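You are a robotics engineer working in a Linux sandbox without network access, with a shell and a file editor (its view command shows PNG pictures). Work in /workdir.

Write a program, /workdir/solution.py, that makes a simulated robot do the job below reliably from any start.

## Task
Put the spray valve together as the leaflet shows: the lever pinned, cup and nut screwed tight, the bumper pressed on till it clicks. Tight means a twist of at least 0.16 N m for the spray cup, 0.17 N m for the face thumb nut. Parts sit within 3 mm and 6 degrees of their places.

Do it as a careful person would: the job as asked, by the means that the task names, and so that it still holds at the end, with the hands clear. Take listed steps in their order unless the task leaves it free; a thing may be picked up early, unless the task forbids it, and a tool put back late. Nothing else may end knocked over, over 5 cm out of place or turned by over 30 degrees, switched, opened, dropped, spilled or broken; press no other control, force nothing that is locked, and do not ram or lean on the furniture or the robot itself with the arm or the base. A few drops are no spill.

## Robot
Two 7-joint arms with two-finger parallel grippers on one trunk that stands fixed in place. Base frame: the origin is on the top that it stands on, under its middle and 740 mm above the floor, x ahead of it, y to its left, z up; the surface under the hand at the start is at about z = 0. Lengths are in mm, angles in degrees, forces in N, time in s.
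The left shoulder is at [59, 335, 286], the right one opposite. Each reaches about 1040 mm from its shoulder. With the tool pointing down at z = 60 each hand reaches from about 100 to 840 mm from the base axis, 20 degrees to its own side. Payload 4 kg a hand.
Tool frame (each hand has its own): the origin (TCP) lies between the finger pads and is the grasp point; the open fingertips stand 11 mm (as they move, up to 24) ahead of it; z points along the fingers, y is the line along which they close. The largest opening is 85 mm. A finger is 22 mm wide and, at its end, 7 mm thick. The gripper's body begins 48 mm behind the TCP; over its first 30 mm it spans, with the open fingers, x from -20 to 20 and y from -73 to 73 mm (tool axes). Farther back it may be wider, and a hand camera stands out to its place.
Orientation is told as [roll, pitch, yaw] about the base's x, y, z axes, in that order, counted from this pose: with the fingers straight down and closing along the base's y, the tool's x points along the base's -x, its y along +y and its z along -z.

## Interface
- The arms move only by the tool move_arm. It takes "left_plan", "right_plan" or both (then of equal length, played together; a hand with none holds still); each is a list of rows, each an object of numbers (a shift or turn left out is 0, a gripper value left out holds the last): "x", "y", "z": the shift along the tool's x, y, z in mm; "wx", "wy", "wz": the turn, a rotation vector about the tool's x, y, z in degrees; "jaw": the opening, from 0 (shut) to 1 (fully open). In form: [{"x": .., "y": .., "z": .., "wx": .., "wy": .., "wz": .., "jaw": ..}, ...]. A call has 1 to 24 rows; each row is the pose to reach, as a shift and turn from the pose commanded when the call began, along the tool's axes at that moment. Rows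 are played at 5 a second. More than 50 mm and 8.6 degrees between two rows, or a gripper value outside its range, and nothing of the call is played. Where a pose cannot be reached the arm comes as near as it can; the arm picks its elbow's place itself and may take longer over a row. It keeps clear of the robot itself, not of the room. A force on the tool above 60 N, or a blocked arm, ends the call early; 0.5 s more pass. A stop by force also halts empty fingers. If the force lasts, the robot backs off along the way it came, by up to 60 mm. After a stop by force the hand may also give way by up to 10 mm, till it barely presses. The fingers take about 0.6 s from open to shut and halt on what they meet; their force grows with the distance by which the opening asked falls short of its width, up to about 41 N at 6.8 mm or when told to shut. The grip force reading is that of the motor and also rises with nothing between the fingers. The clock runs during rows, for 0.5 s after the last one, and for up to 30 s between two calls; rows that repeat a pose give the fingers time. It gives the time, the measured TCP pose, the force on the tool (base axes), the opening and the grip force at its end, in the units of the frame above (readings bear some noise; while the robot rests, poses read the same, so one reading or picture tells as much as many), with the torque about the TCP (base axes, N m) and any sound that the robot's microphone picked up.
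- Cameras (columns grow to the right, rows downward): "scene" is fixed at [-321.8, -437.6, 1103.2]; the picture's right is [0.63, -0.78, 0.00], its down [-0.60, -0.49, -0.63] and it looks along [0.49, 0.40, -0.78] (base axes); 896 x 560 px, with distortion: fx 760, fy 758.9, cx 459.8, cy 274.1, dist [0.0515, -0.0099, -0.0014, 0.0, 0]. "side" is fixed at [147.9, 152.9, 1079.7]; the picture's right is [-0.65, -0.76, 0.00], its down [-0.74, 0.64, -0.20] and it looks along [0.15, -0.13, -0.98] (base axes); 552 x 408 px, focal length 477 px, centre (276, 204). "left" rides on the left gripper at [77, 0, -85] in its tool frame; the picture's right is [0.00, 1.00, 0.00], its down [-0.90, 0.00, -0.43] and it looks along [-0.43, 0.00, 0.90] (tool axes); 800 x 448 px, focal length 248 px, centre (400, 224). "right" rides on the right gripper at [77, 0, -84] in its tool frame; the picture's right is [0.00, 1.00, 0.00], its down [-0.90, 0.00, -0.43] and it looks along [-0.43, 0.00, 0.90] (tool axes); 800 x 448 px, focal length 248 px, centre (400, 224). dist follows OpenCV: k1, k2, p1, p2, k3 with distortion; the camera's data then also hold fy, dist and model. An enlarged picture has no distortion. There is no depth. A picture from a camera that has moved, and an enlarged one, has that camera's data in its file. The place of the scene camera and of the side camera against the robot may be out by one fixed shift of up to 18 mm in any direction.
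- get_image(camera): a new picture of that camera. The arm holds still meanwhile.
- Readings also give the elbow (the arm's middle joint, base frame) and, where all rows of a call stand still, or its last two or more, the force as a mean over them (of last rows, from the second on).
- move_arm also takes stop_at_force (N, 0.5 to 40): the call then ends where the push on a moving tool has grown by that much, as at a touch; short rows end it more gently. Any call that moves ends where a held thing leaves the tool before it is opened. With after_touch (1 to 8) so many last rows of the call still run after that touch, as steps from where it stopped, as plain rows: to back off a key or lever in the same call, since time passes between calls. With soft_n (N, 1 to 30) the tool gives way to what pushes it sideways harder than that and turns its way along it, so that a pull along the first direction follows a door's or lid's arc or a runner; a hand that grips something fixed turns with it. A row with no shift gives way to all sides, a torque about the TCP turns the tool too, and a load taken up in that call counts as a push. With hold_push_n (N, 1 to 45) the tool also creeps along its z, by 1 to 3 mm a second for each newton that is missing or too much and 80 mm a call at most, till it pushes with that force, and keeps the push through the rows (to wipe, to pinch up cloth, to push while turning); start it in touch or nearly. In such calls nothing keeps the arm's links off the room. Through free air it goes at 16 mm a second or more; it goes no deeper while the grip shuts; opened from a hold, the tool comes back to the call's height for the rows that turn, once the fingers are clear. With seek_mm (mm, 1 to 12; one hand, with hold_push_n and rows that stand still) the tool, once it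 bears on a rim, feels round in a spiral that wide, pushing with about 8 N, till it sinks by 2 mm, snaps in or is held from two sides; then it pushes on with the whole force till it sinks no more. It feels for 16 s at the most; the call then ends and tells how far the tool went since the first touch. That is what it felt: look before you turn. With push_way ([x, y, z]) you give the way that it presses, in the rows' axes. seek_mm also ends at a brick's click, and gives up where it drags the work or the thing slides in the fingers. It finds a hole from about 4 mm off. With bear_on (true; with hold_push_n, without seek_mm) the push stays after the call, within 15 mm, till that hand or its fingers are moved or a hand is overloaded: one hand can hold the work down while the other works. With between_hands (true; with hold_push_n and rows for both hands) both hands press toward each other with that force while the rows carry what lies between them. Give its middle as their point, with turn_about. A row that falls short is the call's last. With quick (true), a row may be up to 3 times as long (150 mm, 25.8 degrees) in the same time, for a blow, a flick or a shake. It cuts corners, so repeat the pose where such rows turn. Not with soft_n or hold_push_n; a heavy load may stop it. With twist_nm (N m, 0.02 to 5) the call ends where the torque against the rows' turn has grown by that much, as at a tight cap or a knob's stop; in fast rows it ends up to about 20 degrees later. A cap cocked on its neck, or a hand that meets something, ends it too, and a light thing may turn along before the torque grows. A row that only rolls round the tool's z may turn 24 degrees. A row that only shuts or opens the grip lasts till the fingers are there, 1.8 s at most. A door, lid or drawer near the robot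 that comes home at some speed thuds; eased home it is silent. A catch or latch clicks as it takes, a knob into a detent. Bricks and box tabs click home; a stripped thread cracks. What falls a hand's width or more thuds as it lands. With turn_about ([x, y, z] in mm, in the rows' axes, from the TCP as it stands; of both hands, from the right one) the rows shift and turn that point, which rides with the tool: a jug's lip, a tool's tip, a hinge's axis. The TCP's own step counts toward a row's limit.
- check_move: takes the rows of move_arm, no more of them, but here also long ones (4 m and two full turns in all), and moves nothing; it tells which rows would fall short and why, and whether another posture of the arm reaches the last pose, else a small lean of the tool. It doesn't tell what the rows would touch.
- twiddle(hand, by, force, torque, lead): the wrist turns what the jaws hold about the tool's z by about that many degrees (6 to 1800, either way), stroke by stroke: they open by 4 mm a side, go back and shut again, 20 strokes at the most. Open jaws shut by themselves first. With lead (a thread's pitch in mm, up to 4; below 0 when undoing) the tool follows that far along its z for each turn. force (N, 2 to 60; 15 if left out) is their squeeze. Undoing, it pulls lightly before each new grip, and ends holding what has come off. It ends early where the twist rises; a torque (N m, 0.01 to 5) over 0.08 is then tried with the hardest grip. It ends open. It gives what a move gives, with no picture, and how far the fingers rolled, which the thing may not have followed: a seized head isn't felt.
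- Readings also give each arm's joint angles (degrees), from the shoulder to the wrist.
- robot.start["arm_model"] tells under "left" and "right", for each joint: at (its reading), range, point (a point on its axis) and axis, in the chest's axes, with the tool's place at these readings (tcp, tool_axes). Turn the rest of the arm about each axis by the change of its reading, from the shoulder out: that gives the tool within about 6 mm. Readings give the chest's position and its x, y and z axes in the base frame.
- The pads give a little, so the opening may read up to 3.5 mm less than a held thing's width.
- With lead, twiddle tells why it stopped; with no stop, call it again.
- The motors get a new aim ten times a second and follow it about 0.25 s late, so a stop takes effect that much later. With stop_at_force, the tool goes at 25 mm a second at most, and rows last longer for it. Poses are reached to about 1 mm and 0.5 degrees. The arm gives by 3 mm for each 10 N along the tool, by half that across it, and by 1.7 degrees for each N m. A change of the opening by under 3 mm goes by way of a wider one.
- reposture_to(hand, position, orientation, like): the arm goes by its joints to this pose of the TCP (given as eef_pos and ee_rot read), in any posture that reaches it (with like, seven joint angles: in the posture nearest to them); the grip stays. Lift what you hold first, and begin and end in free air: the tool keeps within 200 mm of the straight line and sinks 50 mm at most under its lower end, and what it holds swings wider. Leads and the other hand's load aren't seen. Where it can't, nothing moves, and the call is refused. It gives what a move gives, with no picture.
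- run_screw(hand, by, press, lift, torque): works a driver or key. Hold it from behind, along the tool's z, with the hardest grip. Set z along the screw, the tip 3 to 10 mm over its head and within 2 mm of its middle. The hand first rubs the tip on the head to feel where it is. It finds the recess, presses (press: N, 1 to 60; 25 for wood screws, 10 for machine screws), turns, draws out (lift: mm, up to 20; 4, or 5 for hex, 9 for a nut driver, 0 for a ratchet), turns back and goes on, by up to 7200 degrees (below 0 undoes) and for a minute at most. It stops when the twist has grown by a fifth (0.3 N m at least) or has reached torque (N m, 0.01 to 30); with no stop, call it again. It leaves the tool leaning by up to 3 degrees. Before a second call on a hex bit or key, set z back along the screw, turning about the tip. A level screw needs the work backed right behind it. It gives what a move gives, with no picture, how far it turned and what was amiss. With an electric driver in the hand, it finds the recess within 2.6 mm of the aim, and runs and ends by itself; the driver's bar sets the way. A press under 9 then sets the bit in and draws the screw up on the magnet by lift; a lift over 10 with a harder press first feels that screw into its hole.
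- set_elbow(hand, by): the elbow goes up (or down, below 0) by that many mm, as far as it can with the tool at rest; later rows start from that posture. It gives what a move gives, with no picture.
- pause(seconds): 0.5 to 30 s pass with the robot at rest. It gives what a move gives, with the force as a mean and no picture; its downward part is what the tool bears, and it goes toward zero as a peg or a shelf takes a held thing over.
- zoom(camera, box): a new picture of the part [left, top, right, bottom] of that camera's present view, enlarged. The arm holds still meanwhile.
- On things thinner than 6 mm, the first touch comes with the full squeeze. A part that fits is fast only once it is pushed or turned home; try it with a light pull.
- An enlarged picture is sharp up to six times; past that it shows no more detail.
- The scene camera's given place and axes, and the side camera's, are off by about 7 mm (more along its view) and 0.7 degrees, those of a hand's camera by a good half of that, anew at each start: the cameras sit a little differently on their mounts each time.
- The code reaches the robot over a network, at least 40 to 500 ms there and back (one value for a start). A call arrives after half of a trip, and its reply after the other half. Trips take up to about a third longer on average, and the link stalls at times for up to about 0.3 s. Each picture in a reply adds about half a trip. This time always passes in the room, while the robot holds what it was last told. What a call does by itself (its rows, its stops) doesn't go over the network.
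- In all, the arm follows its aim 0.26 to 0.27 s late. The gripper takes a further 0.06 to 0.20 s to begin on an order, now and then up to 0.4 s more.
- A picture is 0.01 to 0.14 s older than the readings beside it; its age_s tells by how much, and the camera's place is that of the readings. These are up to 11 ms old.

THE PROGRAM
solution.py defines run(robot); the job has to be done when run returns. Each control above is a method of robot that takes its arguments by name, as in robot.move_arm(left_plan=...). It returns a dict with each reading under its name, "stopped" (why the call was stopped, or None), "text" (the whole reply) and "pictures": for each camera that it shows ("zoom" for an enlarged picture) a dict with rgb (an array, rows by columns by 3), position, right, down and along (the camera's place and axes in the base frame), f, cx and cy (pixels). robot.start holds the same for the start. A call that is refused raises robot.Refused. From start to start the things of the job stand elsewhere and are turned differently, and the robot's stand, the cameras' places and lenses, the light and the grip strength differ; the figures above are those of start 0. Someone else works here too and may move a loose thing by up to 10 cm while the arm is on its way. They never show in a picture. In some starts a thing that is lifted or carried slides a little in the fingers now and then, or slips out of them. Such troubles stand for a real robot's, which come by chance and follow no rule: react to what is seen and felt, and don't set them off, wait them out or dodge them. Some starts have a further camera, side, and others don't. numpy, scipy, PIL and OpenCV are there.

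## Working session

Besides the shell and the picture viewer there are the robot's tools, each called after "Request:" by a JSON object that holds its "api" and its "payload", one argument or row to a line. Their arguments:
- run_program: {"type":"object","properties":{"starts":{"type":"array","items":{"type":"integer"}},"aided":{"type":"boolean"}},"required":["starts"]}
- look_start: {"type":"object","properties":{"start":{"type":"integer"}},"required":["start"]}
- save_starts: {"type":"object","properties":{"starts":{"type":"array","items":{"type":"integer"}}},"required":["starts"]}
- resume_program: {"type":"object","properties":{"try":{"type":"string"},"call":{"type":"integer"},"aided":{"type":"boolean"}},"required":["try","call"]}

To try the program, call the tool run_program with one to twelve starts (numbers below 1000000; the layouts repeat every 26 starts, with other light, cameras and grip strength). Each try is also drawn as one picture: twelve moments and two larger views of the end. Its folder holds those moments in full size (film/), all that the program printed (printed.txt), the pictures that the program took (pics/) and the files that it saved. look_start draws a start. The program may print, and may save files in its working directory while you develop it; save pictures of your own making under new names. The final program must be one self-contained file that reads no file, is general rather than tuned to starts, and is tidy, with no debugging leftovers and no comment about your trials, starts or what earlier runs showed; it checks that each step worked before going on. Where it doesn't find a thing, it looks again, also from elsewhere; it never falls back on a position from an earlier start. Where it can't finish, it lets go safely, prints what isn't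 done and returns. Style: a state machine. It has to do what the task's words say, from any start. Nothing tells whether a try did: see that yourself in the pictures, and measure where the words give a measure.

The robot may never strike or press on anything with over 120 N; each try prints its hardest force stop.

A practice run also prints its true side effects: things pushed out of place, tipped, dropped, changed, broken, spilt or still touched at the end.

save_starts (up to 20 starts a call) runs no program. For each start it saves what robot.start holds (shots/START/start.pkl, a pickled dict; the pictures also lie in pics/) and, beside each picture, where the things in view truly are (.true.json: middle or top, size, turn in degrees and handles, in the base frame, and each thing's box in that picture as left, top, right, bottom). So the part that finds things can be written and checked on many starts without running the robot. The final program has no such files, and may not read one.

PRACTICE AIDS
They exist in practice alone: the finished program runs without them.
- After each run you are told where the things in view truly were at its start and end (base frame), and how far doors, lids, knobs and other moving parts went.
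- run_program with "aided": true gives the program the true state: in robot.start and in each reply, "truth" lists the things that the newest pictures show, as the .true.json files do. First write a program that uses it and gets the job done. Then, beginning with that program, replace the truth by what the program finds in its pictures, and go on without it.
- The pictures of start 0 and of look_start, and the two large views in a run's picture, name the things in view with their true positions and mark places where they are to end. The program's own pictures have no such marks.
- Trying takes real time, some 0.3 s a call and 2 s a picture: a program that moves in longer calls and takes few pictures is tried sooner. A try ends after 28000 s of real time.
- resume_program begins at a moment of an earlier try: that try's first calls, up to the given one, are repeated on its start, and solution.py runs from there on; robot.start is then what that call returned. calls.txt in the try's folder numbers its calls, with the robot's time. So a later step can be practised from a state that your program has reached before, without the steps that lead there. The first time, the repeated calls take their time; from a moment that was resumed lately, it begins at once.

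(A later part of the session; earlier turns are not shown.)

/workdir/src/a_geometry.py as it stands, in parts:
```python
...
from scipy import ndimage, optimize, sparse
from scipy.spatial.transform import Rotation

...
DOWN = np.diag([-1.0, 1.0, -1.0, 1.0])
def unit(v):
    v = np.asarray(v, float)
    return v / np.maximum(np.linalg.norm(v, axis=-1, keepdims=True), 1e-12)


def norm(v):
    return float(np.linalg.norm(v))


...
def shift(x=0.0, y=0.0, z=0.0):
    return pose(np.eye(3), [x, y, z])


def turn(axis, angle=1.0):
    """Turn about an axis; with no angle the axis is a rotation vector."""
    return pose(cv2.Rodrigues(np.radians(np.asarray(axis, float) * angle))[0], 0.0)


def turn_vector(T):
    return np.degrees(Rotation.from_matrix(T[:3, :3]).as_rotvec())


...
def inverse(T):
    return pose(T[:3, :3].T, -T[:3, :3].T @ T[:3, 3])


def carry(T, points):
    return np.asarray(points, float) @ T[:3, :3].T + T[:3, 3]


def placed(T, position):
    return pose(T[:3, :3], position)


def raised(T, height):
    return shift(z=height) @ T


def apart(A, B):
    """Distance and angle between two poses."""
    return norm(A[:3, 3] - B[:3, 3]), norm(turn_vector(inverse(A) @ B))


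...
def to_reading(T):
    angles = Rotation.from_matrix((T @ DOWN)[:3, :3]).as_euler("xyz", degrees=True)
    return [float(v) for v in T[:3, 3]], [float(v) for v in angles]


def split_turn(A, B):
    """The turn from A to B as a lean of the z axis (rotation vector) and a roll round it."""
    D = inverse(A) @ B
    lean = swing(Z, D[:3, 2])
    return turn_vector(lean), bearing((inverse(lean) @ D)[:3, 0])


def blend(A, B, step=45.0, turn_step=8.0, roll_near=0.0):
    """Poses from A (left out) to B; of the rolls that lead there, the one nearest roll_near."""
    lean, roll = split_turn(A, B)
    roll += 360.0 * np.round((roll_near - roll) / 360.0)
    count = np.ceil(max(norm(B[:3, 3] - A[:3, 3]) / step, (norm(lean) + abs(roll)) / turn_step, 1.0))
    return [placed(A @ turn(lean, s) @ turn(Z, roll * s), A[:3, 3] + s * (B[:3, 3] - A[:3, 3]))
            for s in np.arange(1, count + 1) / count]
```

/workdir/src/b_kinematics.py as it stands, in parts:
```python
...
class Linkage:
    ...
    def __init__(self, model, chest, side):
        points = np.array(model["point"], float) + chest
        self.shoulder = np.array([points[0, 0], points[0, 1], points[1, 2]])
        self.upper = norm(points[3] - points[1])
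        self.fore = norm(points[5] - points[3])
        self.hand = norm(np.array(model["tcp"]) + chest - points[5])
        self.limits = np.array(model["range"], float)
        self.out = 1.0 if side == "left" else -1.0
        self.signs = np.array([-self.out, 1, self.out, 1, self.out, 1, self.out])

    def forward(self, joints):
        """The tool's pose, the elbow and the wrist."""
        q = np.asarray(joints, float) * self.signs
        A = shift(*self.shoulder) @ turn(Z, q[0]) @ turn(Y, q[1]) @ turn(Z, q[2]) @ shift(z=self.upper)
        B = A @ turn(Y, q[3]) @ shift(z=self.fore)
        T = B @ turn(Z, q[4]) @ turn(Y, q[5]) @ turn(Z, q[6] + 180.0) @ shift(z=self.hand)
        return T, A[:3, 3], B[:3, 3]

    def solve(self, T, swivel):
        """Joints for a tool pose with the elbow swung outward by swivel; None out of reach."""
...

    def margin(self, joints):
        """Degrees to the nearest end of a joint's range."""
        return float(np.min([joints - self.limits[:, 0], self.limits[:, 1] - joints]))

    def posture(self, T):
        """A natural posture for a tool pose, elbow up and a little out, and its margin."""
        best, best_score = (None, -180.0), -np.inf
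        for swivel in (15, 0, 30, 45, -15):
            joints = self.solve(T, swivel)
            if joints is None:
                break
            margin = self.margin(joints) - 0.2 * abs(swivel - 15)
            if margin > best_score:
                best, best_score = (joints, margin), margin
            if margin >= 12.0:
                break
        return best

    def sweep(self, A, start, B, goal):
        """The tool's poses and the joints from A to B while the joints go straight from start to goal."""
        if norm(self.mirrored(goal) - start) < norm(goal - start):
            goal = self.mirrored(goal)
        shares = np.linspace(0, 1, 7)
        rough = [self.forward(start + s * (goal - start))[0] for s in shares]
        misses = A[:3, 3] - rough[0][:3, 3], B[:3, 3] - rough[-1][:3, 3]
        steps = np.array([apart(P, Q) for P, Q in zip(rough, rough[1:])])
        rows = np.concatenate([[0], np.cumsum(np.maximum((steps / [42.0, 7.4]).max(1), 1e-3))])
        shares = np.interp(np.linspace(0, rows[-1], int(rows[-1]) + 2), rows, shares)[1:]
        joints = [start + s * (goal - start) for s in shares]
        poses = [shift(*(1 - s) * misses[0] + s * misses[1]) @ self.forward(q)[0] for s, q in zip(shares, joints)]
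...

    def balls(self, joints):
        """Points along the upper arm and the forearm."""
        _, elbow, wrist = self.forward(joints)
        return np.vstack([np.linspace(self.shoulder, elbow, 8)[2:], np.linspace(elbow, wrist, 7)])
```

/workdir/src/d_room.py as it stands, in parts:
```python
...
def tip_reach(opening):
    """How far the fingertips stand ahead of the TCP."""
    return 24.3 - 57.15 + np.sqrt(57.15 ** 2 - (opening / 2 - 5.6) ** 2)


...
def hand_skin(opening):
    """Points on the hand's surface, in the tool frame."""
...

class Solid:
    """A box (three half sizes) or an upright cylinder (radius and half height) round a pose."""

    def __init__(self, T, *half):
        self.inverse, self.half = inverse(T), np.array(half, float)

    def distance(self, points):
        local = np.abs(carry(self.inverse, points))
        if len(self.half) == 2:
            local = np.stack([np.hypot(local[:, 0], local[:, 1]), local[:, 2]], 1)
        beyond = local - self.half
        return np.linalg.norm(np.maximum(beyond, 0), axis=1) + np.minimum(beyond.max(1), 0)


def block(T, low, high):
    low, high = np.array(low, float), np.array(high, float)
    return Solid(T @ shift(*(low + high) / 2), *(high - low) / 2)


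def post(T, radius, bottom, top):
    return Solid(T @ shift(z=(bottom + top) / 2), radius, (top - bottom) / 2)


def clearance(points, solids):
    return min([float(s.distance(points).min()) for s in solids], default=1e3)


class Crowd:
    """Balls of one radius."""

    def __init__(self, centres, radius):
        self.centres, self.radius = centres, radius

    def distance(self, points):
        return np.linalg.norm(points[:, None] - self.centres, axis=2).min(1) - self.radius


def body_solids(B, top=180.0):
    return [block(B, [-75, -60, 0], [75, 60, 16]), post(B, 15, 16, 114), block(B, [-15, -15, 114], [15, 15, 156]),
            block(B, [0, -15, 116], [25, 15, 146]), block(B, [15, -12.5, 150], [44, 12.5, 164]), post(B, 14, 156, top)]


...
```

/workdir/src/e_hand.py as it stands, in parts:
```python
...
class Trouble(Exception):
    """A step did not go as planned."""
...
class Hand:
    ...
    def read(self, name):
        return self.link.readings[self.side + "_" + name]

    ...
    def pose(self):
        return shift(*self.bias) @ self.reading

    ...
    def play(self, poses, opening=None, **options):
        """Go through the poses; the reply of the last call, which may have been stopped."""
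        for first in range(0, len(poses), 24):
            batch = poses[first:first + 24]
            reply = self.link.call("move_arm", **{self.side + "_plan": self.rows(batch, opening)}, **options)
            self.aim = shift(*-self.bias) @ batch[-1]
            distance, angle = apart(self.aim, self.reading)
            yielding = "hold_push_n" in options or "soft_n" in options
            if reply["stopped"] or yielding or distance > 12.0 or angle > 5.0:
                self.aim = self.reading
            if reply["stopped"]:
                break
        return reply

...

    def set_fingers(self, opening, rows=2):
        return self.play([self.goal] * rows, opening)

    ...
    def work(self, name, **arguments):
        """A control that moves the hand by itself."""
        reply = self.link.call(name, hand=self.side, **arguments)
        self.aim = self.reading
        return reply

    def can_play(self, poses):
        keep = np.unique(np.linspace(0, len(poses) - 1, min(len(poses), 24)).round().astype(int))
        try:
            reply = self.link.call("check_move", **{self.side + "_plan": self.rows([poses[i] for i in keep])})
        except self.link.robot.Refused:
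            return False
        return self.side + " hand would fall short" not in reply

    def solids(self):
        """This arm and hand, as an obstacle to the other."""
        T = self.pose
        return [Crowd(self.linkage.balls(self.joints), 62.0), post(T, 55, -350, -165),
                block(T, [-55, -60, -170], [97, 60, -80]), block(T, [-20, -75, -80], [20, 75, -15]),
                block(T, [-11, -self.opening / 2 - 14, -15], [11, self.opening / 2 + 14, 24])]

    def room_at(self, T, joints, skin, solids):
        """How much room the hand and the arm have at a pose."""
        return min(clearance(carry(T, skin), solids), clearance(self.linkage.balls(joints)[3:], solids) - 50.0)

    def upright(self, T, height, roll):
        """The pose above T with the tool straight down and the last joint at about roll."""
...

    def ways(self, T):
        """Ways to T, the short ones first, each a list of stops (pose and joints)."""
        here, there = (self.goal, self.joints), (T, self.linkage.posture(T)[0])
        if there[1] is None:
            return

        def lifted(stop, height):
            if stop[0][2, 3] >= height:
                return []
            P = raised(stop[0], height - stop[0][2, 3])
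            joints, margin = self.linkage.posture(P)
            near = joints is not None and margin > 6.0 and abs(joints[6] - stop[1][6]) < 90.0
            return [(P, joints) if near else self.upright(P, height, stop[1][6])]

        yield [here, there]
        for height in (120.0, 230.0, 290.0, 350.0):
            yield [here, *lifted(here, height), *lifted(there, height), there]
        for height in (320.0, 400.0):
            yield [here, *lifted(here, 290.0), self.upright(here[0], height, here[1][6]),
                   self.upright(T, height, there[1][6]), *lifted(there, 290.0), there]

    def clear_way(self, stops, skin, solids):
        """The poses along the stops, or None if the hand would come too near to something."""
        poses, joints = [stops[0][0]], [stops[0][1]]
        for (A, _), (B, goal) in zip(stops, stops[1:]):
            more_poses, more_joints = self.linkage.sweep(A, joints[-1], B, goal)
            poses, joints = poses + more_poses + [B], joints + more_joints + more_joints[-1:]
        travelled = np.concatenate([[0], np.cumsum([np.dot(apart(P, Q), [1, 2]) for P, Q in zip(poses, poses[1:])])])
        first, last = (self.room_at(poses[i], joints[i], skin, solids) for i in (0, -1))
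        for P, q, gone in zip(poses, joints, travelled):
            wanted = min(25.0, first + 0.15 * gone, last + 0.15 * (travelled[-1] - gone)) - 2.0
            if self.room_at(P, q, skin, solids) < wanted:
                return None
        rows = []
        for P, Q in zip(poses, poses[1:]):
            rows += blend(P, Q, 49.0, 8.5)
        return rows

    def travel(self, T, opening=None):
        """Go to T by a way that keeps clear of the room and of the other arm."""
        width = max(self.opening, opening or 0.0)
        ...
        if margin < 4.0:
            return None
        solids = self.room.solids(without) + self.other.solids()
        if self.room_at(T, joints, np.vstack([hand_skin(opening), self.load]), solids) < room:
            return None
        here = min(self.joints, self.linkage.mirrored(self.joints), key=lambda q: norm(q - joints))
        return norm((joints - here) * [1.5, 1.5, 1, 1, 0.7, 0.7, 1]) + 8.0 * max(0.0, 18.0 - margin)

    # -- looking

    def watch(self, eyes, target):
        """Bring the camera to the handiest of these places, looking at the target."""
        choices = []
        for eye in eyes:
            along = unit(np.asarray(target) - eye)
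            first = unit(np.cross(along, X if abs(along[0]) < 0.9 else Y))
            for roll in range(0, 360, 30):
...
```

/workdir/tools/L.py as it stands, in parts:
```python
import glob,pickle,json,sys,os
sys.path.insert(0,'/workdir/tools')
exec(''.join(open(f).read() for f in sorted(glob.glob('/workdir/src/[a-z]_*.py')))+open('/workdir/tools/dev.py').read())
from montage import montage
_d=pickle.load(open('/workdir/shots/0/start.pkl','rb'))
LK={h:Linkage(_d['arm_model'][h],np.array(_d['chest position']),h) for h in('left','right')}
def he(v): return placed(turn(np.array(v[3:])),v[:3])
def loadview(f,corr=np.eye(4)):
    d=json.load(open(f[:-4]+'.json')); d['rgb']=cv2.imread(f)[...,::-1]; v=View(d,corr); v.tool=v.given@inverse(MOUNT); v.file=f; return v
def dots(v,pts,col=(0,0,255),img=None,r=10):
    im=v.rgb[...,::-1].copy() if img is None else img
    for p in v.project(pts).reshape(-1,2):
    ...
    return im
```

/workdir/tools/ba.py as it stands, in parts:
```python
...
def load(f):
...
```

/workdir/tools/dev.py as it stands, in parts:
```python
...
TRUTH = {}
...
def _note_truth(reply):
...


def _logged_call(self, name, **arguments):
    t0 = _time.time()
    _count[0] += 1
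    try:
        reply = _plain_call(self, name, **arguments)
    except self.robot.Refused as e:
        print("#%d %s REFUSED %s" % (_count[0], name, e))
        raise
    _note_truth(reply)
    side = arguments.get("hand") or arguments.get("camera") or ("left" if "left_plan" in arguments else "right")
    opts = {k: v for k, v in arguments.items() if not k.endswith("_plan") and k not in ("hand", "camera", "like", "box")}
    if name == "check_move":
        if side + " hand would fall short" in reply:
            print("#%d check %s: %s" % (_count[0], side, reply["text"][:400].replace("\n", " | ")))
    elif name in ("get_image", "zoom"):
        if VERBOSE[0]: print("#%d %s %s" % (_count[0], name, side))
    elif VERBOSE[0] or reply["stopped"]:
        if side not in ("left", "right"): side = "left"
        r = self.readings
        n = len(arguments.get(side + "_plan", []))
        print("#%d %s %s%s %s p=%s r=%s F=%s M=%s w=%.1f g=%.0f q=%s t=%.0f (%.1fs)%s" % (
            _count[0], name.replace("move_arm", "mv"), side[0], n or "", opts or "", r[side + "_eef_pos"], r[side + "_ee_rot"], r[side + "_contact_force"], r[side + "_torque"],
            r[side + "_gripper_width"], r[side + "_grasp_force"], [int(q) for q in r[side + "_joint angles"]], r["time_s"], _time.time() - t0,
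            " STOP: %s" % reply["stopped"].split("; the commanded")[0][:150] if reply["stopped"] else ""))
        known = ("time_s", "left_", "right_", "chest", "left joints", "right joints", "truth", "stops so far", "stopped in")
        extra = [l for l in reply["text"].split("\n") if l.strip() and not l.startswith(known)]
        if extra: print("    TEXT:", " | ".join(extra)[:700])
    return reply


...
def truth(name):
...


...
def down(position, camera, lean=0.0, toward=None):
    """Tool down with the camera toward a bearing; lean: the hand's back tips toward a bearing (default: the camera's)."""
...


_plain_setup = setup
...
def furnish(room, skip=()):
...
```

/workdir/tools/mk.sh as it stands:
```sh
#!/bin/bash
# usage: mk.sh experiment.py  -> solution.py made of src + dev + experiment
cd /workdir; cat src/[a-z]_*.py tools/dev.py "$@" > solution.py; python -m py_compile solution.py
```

```bash
cd /workdir; cat $(ls -d runs/* | tail -1)/printed.txt | sed -e "s/{'position.*} p=/ p=/" | cut -c1-250
```

```text
#1 reposture_to l  p=[479.7, 249.8, 309.7] r=[0.0, 0.0, 0.0] F=[0.2, -0.2, 0.2] M=[0.02, 0.0, -0.01] w=85.3 g=0 q=[-15, 20, -37, 85, 12, 78, 157] t=1 (1.1s)
   like [-16.  20. -38.  86.  12.  78. 157.] dq [-0. -2.  3.  2. -2. -1.  3.] dt 1.0 err [0.47 0.  ]
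#2 reposture_to l  p=[479.8, 280.1, 309.6] r=[-0.1, 0.0, 0.1] F=[0.1, -0.5, -0.5] M=[-0.01, 0.01, 0.01] w=85.3 g=0 q=[-19, 19, -37, 86, 12, 78, 161] t=2 (1.0s)
   like [-21.  19. -38.  87.  12.  78. 161.] dq [-4. -1.  0.  1. -1. -0.  4.] dt 0.9 err [0.46 0.14]
#3 reposture_to l  p=[479.8, 280.3, 309.5] r=[0.0, 0.0, 0.1] F=[-0.3, 0.1, -0.4] M=[0.0, 0.01, 0.04] w=85.3 g=0 q=[-37, 32, -73, 85, 31, 85, 143] t=4 (2.3s)
   like [-39.  31. -76.  87.  30.  85. 143.] dq [-17.  13. -36.  -1.  19.   7. -18.] dt 2.4 err [0.62 0.1 ]
#4 reposture_to l  p=[399.8, 400.0, 149.8] r=[0.0, 0.1, 0.0] F=[-0.5, -0.7, -0.2] M=[-0.04, -0.03, 0.02] w=85.3 g=0 q=[-42, 23, -39, 117, 20, 46, 170] t=7 (2.5s)
   like [-42.  22. -39. 118.  19.  46. 172.] dq [ -5. -10.  34.  32. -11. -38.  28.] dt 2.7 err [0.28 0.1 ]
#5 reposture_to l  p=[400.1, 400.4, 149.6] r=[0.1, 0.0, -90.3] F=[-0.1, -0.1, 0.0] M=[0.03, -0.01, 0.04] w=85.3 g=0 q=[-38, 21, -34, 117, 17, 45, -95] t=21 (14.0s)
   like [-42.  22. -39. 118.  19.  46. -98.] dq [   4.   -1.    5.    0.   -3.   -1. -266.] dt 14.1 err [0.57 0.32]
#6 reposture_to l  p=[400.0, 400.1, 149.9] r=[-0.1, 0.1, 179.9] F=[-1.0, -0.5, -0.2] M=[-0.02, -0.02, 0.0] w=85.3 g=0 q=[-41, 22, -39, 117, 20, 46, -9] t=26 (5.3s)
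   like [-42.  22. -39. 118.  19.  46.  -8.] dq [-3.  1. -5. -0.  3.  1. 87.] dt 5.2 err [0.14 0.17]
#7 reposture_to l  p=[330.2, 149.6, 280.2] r=[0.0, 0.0, -179.9] F=[0.0, 0.3, -0.3] M=[0.02, -0.01, -0.01] w=85.3 g=0 q=[-22, 12, -66, 105, 12, 69, -47] t=29 (3.2s)
   like [-28.  11. -73. 107.  12.  70. -48.] dq [ 19. -10. -28. -12.  -8.  24. -39.] dt 2.7 err [0.49 0.1 ]
#8 reposture_to l  p=[330.3, 149.8, 279.8] r=[-0.2, 0.0, 89.9] F=[0.1, -0.1, 0.3] M=[0.04, 0.01, -0.02] w=85.3 g=0 q=[-25, 13, -70, 105, 14, 69, 40] t=34 (5.3s)
   like [-28.  11. -73. 107.  12.  70.  42.] dq [-2.  1. -4.  0.  2.  0. 88.] dt 5.2 err [0.41 0.22]
#9 reposture_to l  p=[330.4, 149.8, 279.7] r=[-0.1, 0.0, -0.1] F=[-0.2, -0.4, 0.1] M=[0.01, 0.01, 0.0] w=85.3 g=0 q=[-25, 14, -71, 105, 14, 70, 130] t=40 (6.5s)
   like [-28.  11. -73. 107.  12.  70. 132.] dq [-1.  1. -1. -0.  0.  0. 90.] dt 5.3 err [0.54 0.14]
#10 reposture_to l  p=[280.3, 480.1, 100.3] r=[0.1, 0.0, -0.2] F=[-0.3, -0.1, 1.2] M=[-0.02, 0.0, -0.03] w=85.3 g=0 q=[-62, 20, -35, 134, 24, 30, -171] t=55 (14.0s)
   like [ -67.   21.  -41.  136.   27.   31. -176.] dq [ -37.    6.   36.   29.   10.  -40. -302.] dt 15.9 err [0.44 0.22]
#11 reposture_to l  p=[279.8, 480.2, 100.0] r=[-0.1, 0.1, 0.3] F=[-0.1, -0.2, 0.2] M=[0.01, -0.02, 0.0] w=85.3 g=0 q=[-86, 42, -77, 134, 56, 51, 149] t=72 (14.1s)
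   like [-88.  41. -80. 136.  55.  52. 150.] dq [-24.  22. -42.  -1.  33.  22. 321.] dt 16.8 err [0.28 0.33]
#12 reposture_to l  p=[150.0, 100.4, 99.6] r=[0.0, 0.2, 0.1] F=[0.1, 0.9, -0.2] M=[-0.02, -0.01, 0.01] w=85.3 g=0 q=[22, 27, -60, 137, 42, 35, 63] t=78 (4.9s)
   like [ 21.  25. -62. 139.  41.  35.  65.] dq [109. -15.  17.   4. -14. -16. -86.] dt 5.6 err [0.57 0.22]
#13 reposture_to l  p=[549.5, 500.4, 99.9] r=[0.1, 0.2, -180.0] F=[0.4, 0.2, 0.2] M=[0.0, 0.01, 0.02] w=85.3 g=0 q=[-31, 42, -20, 87, 17, 52, 5] t=82 (4.7s)
   like [-32.  42. -22.  88.  18.  53.   4.] dq [-54.  15.  39. -50. -26.  17. -58.] dt 3.7 err [0.65 0.22]
#14 mv l3  p=[549.5, 499.0, 60.2] r=[0.1, 0.0, 180.0] F=[0.1, -0.1, -0.1] M=[0.0, 0.03, 0.0] w=85.3 g=0 q=[-30, 45, -19, 89, 18, 47, 4] t=83 (1.0s)
#15 mv l3  p=[549.4, 500.1, 100.7] r=[0.1, 0.1, -180.0] F=[0.1, -0.8, -0.3] M=[0.0, 0.01, -0.03] w=85.3 g=0 q=[-31, 42, -20, 87, 16, 52, 5] t=84 (1.3s)
```

```bash
cd /workdir; python - <<'EOF'
import re
s=open('src/b_kinematics.py').read()
a=s.index('    def margin(self, joints):'); b=s.index('    def balls(self, joints):')
s=s[:a]+'''    def margin(self, joints):
        """Degrees to the nearest end of a joint's range, or to a straight wrist or elbow."""
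        return float(min(np.min(joints - self.limits[:, 0]), np.min(self.limits[:, 1] - joints),
                         abs(joints[5]) - 14.0, joints[3] - 14.0))

    def effort(self, start, goal):
        """What it costs to go from one posture to another and to work there."""
        return float(np.abs(goal - start).max() + 0.2 * norm(goal - start) + 7.0 * max(0.0, 20.0 - self.margin(goal)))

    def posture(self, T, start):
        """The handiest posture for a tool pose, elbow up and a little out; None out of reach."""
        choices = []
        for swivel in (15, 0, 30, 45, -15, 60):
            joints = self.solve(T, swivel)
            if joints is None:
                return None
            choices.append((self.effort(start, joints) + 0.6 * abs(swivel - 15), len(choices), joints))
        return min(choices)[2]

    def sweep(self, A, start, B, goal):
        """The tool's poses and the joints from A to B while the joints go straight from start to goal."""
        count = int(max(np.abs(goal - start).max() / 9.0, np.abs(goal - start)[:4].max() / 2.5)) + 2
        shares = np.linspace(0, 1, count)
        joints = [start + s * (goal - start) for s in shares]
        poses = [self.forward(q)[0] for q in joints]
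        first, last = A[:3, 3] - poses[0][:3, 3], B[:3, 3] - poses[-1][:3, 3]
        return [shift(*(1 - s) * first + s * last) @ P for s, P in zip(shares, poses)], joints

'''+s[b:]
open('src/b_kinematics.py','w').write(s)

s=open('src/e_hand.py').read()
s=s.replace('''            yielding = "hold_push_n" in options or "soft_n" in options
            if reply["stopped"] or yielding or distance > 12.0 or angle > 5.0:
                self.aim = self.reading
            if reply["stopped"]:
                break
''','''            if reply["stopped"] or "hold_push_n" in options or "soft_n" in options or distance > 12.0 or angle > 5.0:
                self.aim = self.reading
                break
''')
a=s.index('    def can_play(self, poses):'); b=s.index('    def solids(self):')
s=s[:a]+s[b:]
a=s.index('    def ways(self, T):'); b=s.index('    # -- looking')
s=s[:a]+'''    def ways(self, T):
        """Ways to T, the short ones first, each a list of stops (pose and joints)."""
        here, there = (self.pose, self.joints), (T, self.linkage.posture(T, self.joints))
        if there[1] is None:
            return

        def lifted(stop, height):
            if stop[0][2, 3] >= height - 10.0:
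                return []
            P = raised(stop[0], height - stop[0][2, 3])
            joints = self.linkage.posture(P, stop[1])
            near = joints is not None and self.linkage.margin(joints) > 3.0 and abs(joints[6] - stop[1][6]) < 90.0
            return [(P, joints) if near else self.upright(P, height, stop[1][6])]

        yield [here, there]
        for height in (130.0, 290.0, 350.0):
            up, over = lifted(here, height), lifted(there, height)
            if up and over:
                yield [here, *up, there]
                yield [here, *over, there]
            yield [here, *up, *over, there]
        for height in (320.0, 400.0):
            yield [here, *lifted(here, 290.0), self.upright(here[0], height, here[1][6]),
                   self.upright(T, height, there[1][6]), *lifted(there, 290.0), there]

    def clear_way(self, stops, skin, solids):
        """The stops to drive to, with halts added on wide swings; None if the hand would come too near to something."""
        poses, joints, halts = [], [], []
        for (A, start), (B, goal) in zip(stops, stops[1:]):
            leg, turns = self.linkage.sweep(A, start, B, goal)
            places = np.array([P[:3, 3] for P in leg])
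            bulge = np.linalg.norm(places - np.linspace(places[0], places[-1], len(leg)), axis=1).max()
            if bulge > 150.0 or places[:, 2].min() < min(A[2, 3], B[2, 3]) - 35.0:
                halts.append((leg[len(leg) // 2], turns[len(leg) // 2]))
            halts.append((B, goal))
            poses, joints = poses + leg, joints + turns
        travelled = np.concatenate([[0], np.cumsum([np.dot(apart(P, Q), [1, 2]) for P, Q in zip(poses, poses[1:])])])
        first, last = (self.room_at(poses[i], joints[i], skin, solids) for i in (0, -1))
        for P, q, gone in zip(poses, joints, travelled):
            wanted = min(28.0, first + 0.15 * gone, last + 0.15 * (travelled[-1] - gone)) - 2.0
            if self.room_at(P, q, skin, solids) < wanted:
                return None
        return halts

    def drive(self, T, joints):
        """Go to T by the joints; False if the robot will not."""
        position, orientation = to_reading(shift(*-self.bias) @ T)
        try:
            self.work("reposture_to", position=position, orientation=orientation, like=[float(q) for q in joints])
        except self.link.robot.Refused:
            return False
        distance, angle = apart(self.pose, T)
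        if distance > 8.0 or angle > 4.0:
            raise Trouble("the %s arm was stopped on its way" % self.side)
        self.aim = shift(*-self.bias) @ T
        return True

    def travel(self, T, opening=None):
        """Go to T by a way that keeps clear of the room and of the other arm."""
        skin = np.vstack([hand_skin(self.opening)[::3], self.load])
        solids = self.room.solids() + self.other.solids()
        for _ in range(3):
            start = self.joints
            for stops in self.ways(T):
                halts = self.clear_way(stops, skin, solids)
                if halts and all(self.drive(*halt) for halt in halts):
                    if opening is not None and abs(opening - self.opening) > 1.5:
                        self.set_fingers(opening)
                    return
                if norm(self.joints - start) > 1.0:
                    break
            else:
                break
        raise Trouble("the %s hand finds no way to its goal" % self.side)

    def cost(self, T, opening, without=(), room=12.0):
        """How much effort it takes to bring the hand to T; None if it cannot stand there."""
        joints = self.linkage.posture(T, self.joints)
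        if joints is None or self.linkage.margin(joints) < 4.0:
            return None
        solids = self.room.solids(without) + self.other.solids()
        if self.room_at(T, joints, np.vstack([hand_skin(opening), self.load]), solids) < room:
            return None
        return self.linkage.effort(self.joints, joints)

'''+s[b:]
s=s.replace('''    def set_fingers(self, opening, rows=2):''','''    def set_fingers(self, opening, rows=1):''')
open('src/e_hand.py','w').write(s)

s=open('tools/dev.py').read()
s=s.replace('''k not in ("hand", "camera", "like", "box")''','''k not in ("hand", "camera", "like", "box", "position", "orientation")''').replace('name.replace("move_arm", "mv")','name.replace("move_arm", "mv").replace("reposture_to", "rp")')
open('tools/dev.py','w').write(s)
EOF
tools/mk.sh exp/e4.py
```

```text
(no output)
```

Request:
{"api": "resume_program", "payload": {
  "try": "016_start0",
  "call": 96,
  "aided": true
}}

```text
start 0: the program crashed; ended at 142 s after 12 calls; force stops 0; side effects: sprayer pin is still touched; picture: runs/019_start0/film.png
truly, at the start (base frame, mm): spray valve body middle [421.0, 144.0, 90.0], turned 163.0 degrees; hold-open ring middle [414.0, 519.0, 15.0], turned -91.0 degrees; valve cartridge middle [291.0, 403.0, 19.0], turned -1.0 degrees; squeeze lever middle [358.0, -79.0, 20.0], turned -90.0 degrees; pivot pin middle [299.0, 510.0, 18.0], turned -91.0 degrees; mesh strainer middle [502.0, 287.0, 7.0], turned 71.0 degrees; flow restrictor middle [541.0, 225.0, 5.0], turned 80.0 degrees; face gasket middle [380.0, -190.0, 15.0], turned -90.0 degrees; spray face middle [261.0, 35.0, 6.0], turned -53.0 degrees; spray cup middle [274.0, -230.0, 27.0], turned -7.0 degrees; face thumb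 nut middle [490.0, -33.0, 12.0], turned -107.0 degrees; rubber bumper middle [510.0, 381.0, 15.0], turned -46.0 degrees; spray valve leaflet middle [672.0, 149.0, 133.0], turned -90.0 degrees; grey parts tray middle [390.0, -135.0, 7.0], turned -90.0 degrees; grey parts tray middle [383.0, 459.0, 9.0], turned -91.0 degrees
truly, at the end (base frame, mm): spray valve body middle [330.0, 126.0, 90.0], turned 0.0 degrees; hold-open ring middle [329.0, 126.0, 22.0], turned -124.0 degrees; valve cartridge middle [353.0, 127.0, 130.0], turned -92.0 degrees; squeeze lever middle [358.0, -79.0, 20.0], turned -90.0 degrees; pivot pin middle [299.0, 510.0, 48.0], turned -91.0 degrees; mesh strainer middle [502.0, 287.0, 7.0], turned 71.0 degrees; flow restrictor middle [541.0, 225.0, 5.0], turned 80.0 degrees; face gasket middle [380.0, -190.0, 15.0], turned -90.0 degrees; spray face middle [261.0, 35.0, 6.0], turned -53.0 degrees; spray cup middle [274.0, -230.0, 27.0], turned -7.0 degrees; face thumb nut middle [490.0, -33.0, 12.0], turned -107.0 degrees; rubber bumper middle [510.0, 381.0, 15.0], turned -46.0 degrees; grey parts tray middle [383.0, 459.0, 9.0], turned -91.0 degrees; grey parts tray middle [390.0, -135.0, 7.0], turned -90.0 degrees; spray valve leaflet middle [672.0, 149.0, 133.0], turned -90.0 degrees; red tape gun middle [298.0, 860.0, 29.0], turned 0.0 degrees
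#1 get_image scene
TRUTH body [330.0, 126.0, 90.0] in body [ 0.  0. 90.] yaw 0.0 tilt 0 [0.0, 180.0]
TRUTH lever [358.0, -79.0, 20.0] in body [  28. -205.   20.] yaw -90.0 tilt 90 [12.0, 28.0]
TRUTH pin [299.0, 510.0, 18.0] in body [-31. 384.  18.] yaw -91.0 tilt 90 [10.0, 26.0]
#2 rp l  p=[291.4, 510.3, 129.8] r=[0.1, 0.0, 178.9] F=[0.2, -0.5, 0.1] M=[0.01, 0.01, 0.01] w=0.1 g=33 q=[-2, 17, 44, 130, -20, 39, 62] t=134 (5.5s)
#3 rp l  p=[291.3, 509.8, 81.0] r=[0.1, 0.0, 178.8] F=[-0.2, -0.9, -0.6] M=[0.02, 0.01, 0.0] w=0.1 g=33 q=[-11, 24, 34, 133, -28, 29, 70] t=136 (1.8s)
#4 mv l1  p=[291.3, 509.8, 81.0] r=[0.1, 0.0, 178.8] F=[0.0, 0.8, -0.2] M=[0.01, -0.01, 0.03] w=28.1 g=0 q=[-11, 24, 34, 133, -28, 29, 70] t=137 (0.8s)
#5 zoom left
#6 mv l3 {'stop_at_force': 5} p=[291.4, 511.1, 36.5] r=[0.1, -0.1, 178.8] F=[0.1, -0.1, 1.2] M=[-0.02, 0.01, 0.0] w=28.1 g=0 q=[-20, 31, 23, 135, -38, 19, 78] t=139 (1.6s)
#7 zoom left
#8 mv l1  p=[291.5, 511.1, 36.5] r=[0.1, 0.0, 178.8] F=[-0.4, 0.9, -0.1] M=[-0.01, 0.01, 0.04] w=15.7 g=40 q=[-20, 31, 23, 135, -38, 19, 78] t=140 (1.3s)
#9 mv l3  p=[290.7, 510.8, 66.4] r=[0.1, -0.1, 178.8] F=[1.0, -0.3, -0.6] M=[0.01, 0.0, 0.01] w=15.7 g=41 q=[-15, 26, 30, 134, -31, 26, 72] t=142 (2.0s)
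#10 zoom left
Traceback (most recent call last):
  File "solution.py", line 777, in run
    R.travel(P @ shift(z=-45), 24)
    ~~~~~~~~^^^^^^^^^^^^^^^^^^^^^^
  File "solution.py", line 584, in travel
    raise Trouble("the %s hand finds no way to its goal" % self.side)
<run_path>.Trouble: the right hand finds no way to its goal
```

```bash
cd /workdir; cat > tools/pr.sh <<'EOF'
#!/bin/bash
cd /workdir; d=$(ls -d runs/* | tail -1); echo $d $(tail -1 $d/calls.txt); cat $d/printed.txt | sed -e 's/, /,/g' -e "s/stopped in row \([0-9]*\) ([a-z]* hand): the force on the tool changed.*/row \1 force/" | cut -c1-${2:-260} | tail -${1:-80}
EOF
chmod +x tools/pr.sh; tools/pr.sh
```

```text
runs/019_start0 108 141.7 s zoom
#1 get_image scene
TRUTH body [330.0,126.0,90.0] in body [ 0.  0. 90.] yaw 0.0 tilt 0 [0.0,180.0]
TRUTH lever [358.0,-79.0,20.0] in body [  28. -205.   20.] yaw -90.0 tilt 90 [12.0,28.0]
TRUTH pin [299.0,510.0,18.0] in body [-31. 384.  18.] yaw -91.0 tilt 90 [10.0,26.0]
#2 rp l  p=[291.4,510.3,129.8] r=[0.1,0.0,178.9] F=[0.2,-0.5,0.1] M=[0.01,0.01,0.01] w=0.1 g=33 q=[-2,17,44,130,-20,39,62] t=134 (5.5s)
#3 rp l  p=[291.3,509.8,81.0] r=[0.1,0.0,178.8] F=[-0.2,-0.9,-0.6] M=[0.02,0.01,0.0] w=0.1 g=33 q=[-11,24,34,133,-28,29,70] t=136 (1.8s)
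#4 mv l1  p=[291.3,509.8,81.0] r=[0.1,0.0,178.8] F=[0.0,0.8,-0.2] M=[0.01,-0.01,0.03] w=28.1 g=0 q=[-11,24,34,133,-28,29,70] t=137 (0.8s)
#5 zoom left
#6 mv l3 {'stop_at_force': 5} p=[291.4,511.1,36.5] r=[0.1,-0.1,178.8] F=[0.1,-0.1,1.2] M=[-0.02,0.01,0.0] w=28.1 g=0 q=[-20,31,23,135,-38,19,78] t=139 (1.6s)
#7 zoom left
#8 mv l1  p=[291.5,511.1,36.5] r=[0.1,0.0,178.8] F=[-0.4,0.9,-0.1] M=[-0.01,0.01,0.04] w=15.7 g=40 q=[-20,31,23,135,-38,19,78] t=140 (1.3s)
#9 mv l3  p=[290.7,510.8,66.4] r=[0.1,-0.1,178.8] F=[1.0,-0.3,-0.6] M=[0.01,0.0,0.01] w=15.7 g=41 q=[-15,26,30,134,-31,26,72] t=142 (2.0s)
#10 zoom left
Traceback (most recent call last):
  File "solution.py",line 777,in run
    R.travel(P @ shift(z=-45),24)
    ~~~~~~~~^^^^^^^^^^^^^^^^^^^^^^
  File "solution.py",line 584,in travel
    raise Trouble("the %s hand finds no way to its goal" % self.side)
<run_path>.Trouble: the right hand finds no way to its goal
```

```bash
cd /workdir; python - <<'EOF'
s=open('src/e_hand.py').read()
a=s.index('    def room_at(self'); b=s.index('    def drive(self')
s=s[:a]+'''    def room_along(self, poses, joints, skin, solids):
        """How much room the hand and the arm have at each of some poses."""
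        points = np.array([np.vstack([carry(T, skin), self.linkage.balls(q)[3:]]) for T, q in zip(poses, joints)])
        return clearance(points, solids, np.where(np.arange(points.shape[1]) < len(skin), 0.0, 50.0))

    def halts(self, T, joints):
        """Places to halt at near a pose: drawn back, raised, or upright high above it."""
        halts = []
        for back, up in ((50, 0), (110, 0), (0, 70), (40, 130), (0, max(300.0 - T[2, 3], 40.0)), (90, 220)):
            P = raised(T @ shift(z=-back), up)
            near = self.linkage.posture(P, joints)
            if near is not None and self.linkage.margin(near) > -5.0:
                halts.append((P, near))
        away = (T[:3, 3] - self.linkage.shoulder) * [1, 1, 0]
        for reach, height in ((np.clip(norm(away), 300.0, 560.0), 320.0), (330.0, 420.0)):
            spot = self.linkage.shoulder * [1, 1, 0] + reach * unit(away) + height * Z
            near = self.linkage.solve(placed(DOWN, spot), 15.0)
            near[6] = np.clip(joints[6], -160.0, 160.0)
            halts.append((placed(self.linkage.forward(near)[0], spot), near))
        return halts

    def route(self, T, barred):
        """The quickest clear way to T as a list of halts (pose and joints), or None."""
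        goal = self.linkage.posture(T, self.joints)
        if goal is None:
            return None
        skin = np.vstack([hand_skin(self.opening)[::3], self.load])
        solids = self.room.solids() + self.other.solids()
        stops = [(self.pose, self.joints), (T, goal)]
        ends = list(zip([self.pose, T], self.room_along(*zip(*stops), skin, solids)))
        stops += self.halts(*stops[0]) + self.halts(*stops[1])
        stops.append((self.linkage.forward(self.linkage.rest)[0], self.linkage.rest))

        def clear(start, end):
            poses, joints = self.linkage.sweep(*start, *end)
            places = np.array([P[:3, 3] for P in poses])
            bulge = np.linalg.norm(places - np.linspace(places[0], places[-1], len(poses)), axis=1).max()
            if bulge > 170.0 or places[:, 2].min() < places[[0, -1], 2].min() - 40.0:
                return False
            wanted = [min(28.0, *(room + 0.15 * np.dot(apart(P, E), [1, 2]) for E, room in ends)) - 2.0 for P in poses]
            return bool(np.all(self.room_along(poses, joints, skin, solids) >= wanted))

        postures = np.array([joints for _, joints in stops])
        lengths = np.abs(postures[:, None] - postures).max(2) + 22.0
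        for start, end in barred:
            lengths[np.ix_(np.abs(postures - start).max(1) < 6.0, np.abs(postures - end).max(1) < 1.0)] = 0.0
        tried = set()
        while True:
            before = csgraph.dijkstra(lengths, indices=0, return_predecessors=True)[1]
            if before[1] < 0:
                return None
            path = [1]
            while path[0] != 0:
                path.insert(0, before[path[0]])
            for leg in zip(path, path[1:]):
                if leg not in tried and not clear(stops[leg[0]], stops[leg[1]]):
                    lengths[leg] = lengths[leg[::-1]] = 0.0
                    break
                tried.add(leg)
            else:
                return [stops[i] for i in path[1:]]

'''+s[b:]
a=s.index('    def travel(self'); b=s.index('    def cost(self')
s=s[:a]+'''    def travel(self, T, opening=None):
        """Go to T by a way that keeps clear of the room and of the other arm."""
        barred = []
        while len(barred) < 5:
            halts = self.route(T, barred)
            if halts is None:
                break
            for halt in halts:
                if not self.drive(*halt):
                    barred.append((self.joints, halt[1]))
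                    break
            else:
                if opening is not None and abs(opening - self.opening) > 1.5:
                    self.set_fingers(opening)
                return
        raise Trouble("the %s hand finds no way to its goal" % self.side)

'''+s[b:]
s=s.replace('''        if self.room_at(T, joints, np.vstack([hand_skin(opening), self.load]), solids) < room:''','''        if self.room_along([T], [joints], np.vstack([hand_skin(opening), self.load]), solids)[0] < room:''')
open('src/e_hand.py','w').write(s)

s=open('src/a_geometry.py').read()
s=s.replace('from scipy.spatial','from scipy.sparse import csgraph\nfrom scipy.spatial')
a=s.index('def split_turn')
s=s[:a]+'''def blend(A, B, step=45.0, turn_step=8.0):
    """Poses on the straight way from A (left out) to B."""
    vector = turn_vector(inverse(A) @ B)
    count = np.ceil(max(norm(B[:3, 3] - A[:3, 3]) / step, norm(vector) / turn_step, 1.0) - 1e-6)
    return [placed(A @ turn(vector, s), A[:3, 3] + s * (B[:3, 3] - A[:3, 3])) for s in np.arange(1, count + 1) / count]
'''
open('src/a_geometry.py','w').write(s)

s=open('src/b_kinematics.py').read()
s=s.replace('''        self.signs = np.array([-self.out, 1, self.out, 1, self.out, 1, self.out])
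''','''        self.signs = np.array([-self.out, 1, self.out, 1, self.out, 1, self.out])
        self.rest = self.solve(placed(turn(Z, 180.0) @ DOWN, self.shoulder + [330.0, 30.0 * self.out, 90.0]), 15.0)
''')
open('src/b_kinematics.py','w').write(s)

s=open('src/d_room.py').read()
a=s.index('class Solid:'); b=s.index('def body_solids')
s=s[:a]+'''class Solid:
    """A box (three half sizes), a cylinder (radius and half height) or a ball (radius) round a pose."""

    def __init__(self, T, *half):
        self.inverse, self.half = inverse(T), np.array(half, float)

    def distance(self, points):
        local = np.abs(carry(self.inverse, points))
        if len(self.half) == 1:
            return np.linalg.norm(local, axis=-1) - self.half[0]
        if len(self.half) == 2:
            local = np.stack([np.hypot(local[..., 0], local[..., 1]), local[..., 2]], -1)
        beyond = local - self.half
        return np.linalg.norm(np.maximum(beyond, 0), axis=-1) + np.minimum(beyond.max(-1), 0)


def block(T, low, high):
    low, high = np.array(low, float), np.array(high, float)
    return Solid(T @ shift(*(low + high) / 2), *(high - low) / 2)


def post(T, radius, bottom, top):
    return Solid(T @ shift(z=(bottom + top) / 2), radius, (top - bottom) / 2)


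def clearance(points, solids, radii=0.0):
    """For each set of points (or of balls), the least distance to the solids; at most 60 mm."""
    least = np.full(points.shape[:-2], 60.0)
    flat = points.reshape(-1, 3)
    sparse_points = flat[::7]
    for solid in solids:
        if len(flat) < 400 or solid.distance(sparse_points).min() < 220.0:
            least = np.minimum(least, (solid.distance(points) - radii).min(-1))
    return least


'''+s[b:]
open('src/d_room.py','w').write(s)
s=open('src/e_hand.py').read()
s=s.replace('''        return [Crowd(self.linkage.balls(self.joints), 62.0), post(T, 55, -350, -165),
                block(T''','''        return [*(Solid(shift(*centre), 62.0) for centre in self.linkage.balls(self.joints)), post(T, 55, -350, -165),
                block(T''')
open('src/e_hand.py','w').write(s)
EOF
cat > tmp/t.py <<'EOF'
exec(open('/workdir/tools/L.py').read())
import time
class Fake:
    class Refused(Exception): pass
d=pickle.load(open('/workdir/shots/0/start.pkl','rb'))
rb=Fake(); rb.start=d
link,L,R=_plain_setup(rb)
tr=json.load(open('/workdir/shots/0/pics/000_scene.true.json'))['things']
_note_truth({'truth':tr})
TRUTH['body']['centre']=[330,126,90]; TRUTH['body']['yaw']=0
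furnish(L.room)
link.readings.update({'right_eef_pos':[342.0, 68.2, 184.8],'right_ee_rot':[-33.8, -34.3, 122.9],'right_joint angles':[8, 26, -40, 132, -155, 15, 45]})
print(R.linkage.rest,L.linkage.rest)
C = shift(*truth('lever'))
P = C @ placed(down([0, 0, 0], 4.6), [-37.5, -10.9, -6.5 + tip_reach(9)])
t=time.time(); r=R.route(P@shift(z=-45),[]); print(time.time()-t)
for T,q in r or []: print(T[:3,3],q)
EOF
python tmp/t.py
```

```text
[-74.99   9.62 -81.57  91.44   9.52  87.18  -6.93] [-74.92   9.62 -81.49  91.4    9.52  87.2   -6.93]
0.4483826160430908
[319.5   -8.29 259.91] [ 28.82   1.52   0.   136.58 -82.1   30.77 -26.27]
[320.5  -89.9   82.79] [ 64.78  29.8   29.91 121.69 -25.83  34.67 -11.95]
```

```bash
cd /workdir; tools/mk.sh exp/e4.py
```

```text
(no output)
```

Request:
{"api": "resume_program", "payload": {
  "try": "016_start0",
  "call": 96,
  "aided": true
}}

```text
start 0: the program ran to its end; ended at 187 s after 32 calls; force stops 0; side effects: sprayer lever is still touched; sprayer pin is still touched; picture: runs/020_start0/film.png
truly, at the start (base frame, mm): spray valve body middle [421.0, 144.0, 90.0], turned 163.0 degrees; hold-open ring middle [414.0, 519.0, 15.0], turned -91.0 degrees; valve cartridge middle [291.0, 403.0, 19.0], turned -1.0 degrees; squeeze lever middle [358.0, -79.0, 20.0], turned -90.0 degrees; pivot pin middle [299.0, 510.0, 18.0], turned -91.0 degrees; mesh strainer middle [502.0, 287.0, 7.0], turned 71.0 degrees; flow restrictor middle [541.0, 225.0, 5.0], turned 80.0 degrees; face gasket middle [380.0, -190.0, 15.0], turned -90.0 degrees; spray face middle [261.0, 35.0, 6.0], turned -53.0 degrees; spray cup middle [274.0, -230.0, 27.0], turned -7.0 degrees; face thumb nut middle [490.0,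 -33.0, 12.0], turned -107.0 degrees; rubber bumper middle [510.0, 381.0, 15.0], turned -46.0 degrees; spray valve leaflet middle [672.0, 149.0, 133.0], turned -90.0 degrees; grey parts tray middle [390.0, -135.0, 7.0], turned -90.0 degrees; grey parts tray middle [383.0, 459.0, 9.0], turned -91.0 degrees
truly, at the end (base frame, mm): spray valve body middle [330.0, 126.0, 90.0], turned 0.0 degrees; hold-open ring middle [329.0, 126.0, 22.0], turned -124.0 degrees; valve cartridge middle [353.0, 127.0, 130.0], turned -92.0 degrees; squeeze lever middle [434.0, 126.0, 139.0], turned 0.0 degrees; pivot pin middle [366.0, 84.0, 156.0], turned 0.0 degrees; mesh strainer middle [502.0, 287.0, 7.0], turned 71.0 degrees; flow restrictor middle [541.0, 225.0, 5.0], turned 80.0 degrees; face gasket middle [380.0, -190.0, 15.0], turned -90.0 degrees; spray face middle [261.0, 35.0, 6.0], turned -53.0 degrees; spray cup middle [274.0, -230.0, 27.0], turned -7.0 degrees; face thumb nut middle [490.0, -33.0, 12.0], turned -107.0 degrees; rubber bumper middle [509.0, 381.0, 15.0], turned -46.0 degrees; spray valve leaflet middle [672.0, 149.0, 133.0], turned -90.0 degrees; grey parts tray middle [390.0, -135.0, 7.0], turned -90.0 degrees; grey parts tray middle [383.0, 459.0, 9.0], turned -91.0 degrees
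260.9] r=[-34.4, -34.3, 123.8] F=[-0.8, 0.0, 0.0] M=[0.01, 0.04, -0.02] w=85.4 g=0 q=[23, 1, -4, 136, -82, 31, -24] t=147 (5.7s)
#12 rp r  p=[319.7, -89.8, 83.4] r=[0.1, 0.0, -175.7] F=[-0.1, 0.3, 0.2] M=[0.01, -0.03, 0.01] w=85.4 g=0 q=[65, 29, 31, 122, -25, 34, -11] t=151 (5.6s)
#13 mv r1  p=[319.6, -89.7, 83.1] r=[0.1, 0.0, -175.3] F=[-0.3, -0.7, -0.1] M=[-0.02, -0.01, 0.02] w=24.3 g=0 q=[65, 29, 31, 122, -25, 34, -11] t=152 (1.6s)
#14 zoom right
#15 mv r4 {'stop_at_force': 5} p=[319.9, -89.6, 38.3] r=[0.1, 0.0, -175.3] F=[-0.4, 1.3, 0.2] M=[0.0, 0.01, 0.01] w=24.3 g=0 q=[60, 34, 24, 124, -31, 26, -6] t=154 (3.3s)
#16 zoom right
#17 mv r1  p=[319.9, -89.6, 38.4] r=[0.1, 0.1, -175.3] F=[1.1, -0.1, -0.4] M=[-0.02, -0.05, 0.0] w=9.9 g=41 q=[60, 34, 24, 124, -31, 26, -6] t=155 (1.7s)
#18 mv r3  p=[320.0, -89.8, 68.9] r=[0.1, 0.0, -175.3] F=[0.4, -0.3, -0.2] M=[0.0, 0.05, 0.0] w=9.9 g=40 q=[63, 30, 28, 123, -27, 32, -10] t=156 (2.8s)
#19 zoom right
#20 rp r  p=[319.7, -89.8, 239.3] r=[0.3, -0.3, -175.3] F=[0.3, 0.4, 0.0] M=[-0.01, 0.02, -0.03] w=9.9 g=40 q=[42, 10, 0, 107, 0, 61, -38] t=160 (5.8s)
#21 rp r  p=[494.2, -2.3, 129.1] r=[90.2, 25.3, 0.1] F=[-0.3, -0.3, -0.5] M=[0.01, 0.01, 0.0] w=9.9 g=41 q=[-8, 70, -15, 103, -85, 76, -123] t=169 (17.2s)
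#22 rp r  p=[493.6, 107.8, 129.6] r=[90.1, 25.4, 0.2] F=[0.1, -0.3, -0.4] M=[-0.02, -0.03, 0.05] w=9.9 g=41 q=[5, 70, -16, 99, -98, 73, -122] t=171 (3.9s)
#23 rp l  p=[364.7, 76.1, 265.5] r=[0.1, 0.2, -89.9] F=[-0.4, 0.0, 0.3] M=[0.05, -0.01, 0.03] w=15.6 g=41 q=[71, 16, 42, 98, -11, 69, -117] t=182 (19.5s)
#24 rp l  p=[365.7, 76.1, 215.3] r=[0.1, 0.2, -89.9] F=[0.3, 0.3, 0.7] M=[0.01, -0.01, 0.0] w=15.6 g=41 q=[68, 19, 38, 104, -13, 60, -115] t=184 (2.8s)
#25 mv l3  p=[365.7, 75.6, 175.5] r=[0.1, 0.2, -89.9] F=[0.4, 0.8, 0.3] M=[0.0, -0.01, 0.02] w=15.6 g=41 q=[66, 23, 36, 108, -16, 54, -112] t=185 (1.8s)
#26 mv r2  p=[472.5, 107.3, 129.7] r=[90.2, 25.4, 0.1] F=[0.1, -0.7, 0.4] M=[-0.06, -0.02, 0.01] w=9.9 g=41 q=[5, 70, -17, 103, -99, 73, -118] t=186 (1.6s)
#27 mv r1  p=[472.4, 107.7, 129.8] r=[90.1, 25.3, 0.2] F=[0.1, 0.0, -0.1] M=[0.02, -0.06, 0.01] w=9.9 g=41 q=[5, 70, -17, 103, -99, 73, -118] t=186 (1.5s)
#28 zoom left
#29 zoom right
#30 get_image scene
TRUTH lever [434.0, 126.0, 139.0] in body [104.   0. 139.] yaw 0.0 tilt 60 [94.0, 184.0]
TRUTH pin [366.0, 84.0, 156.0] in body [ 36. -42. 156.] yaw 0.0 tilt 90 [148.0, 164.0]
TRUTH body [330.0, 126.0, 90.0] in body [ 0.  0. 90.] yaw 0.0 tilt 0 [0.0, 180.0]
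```

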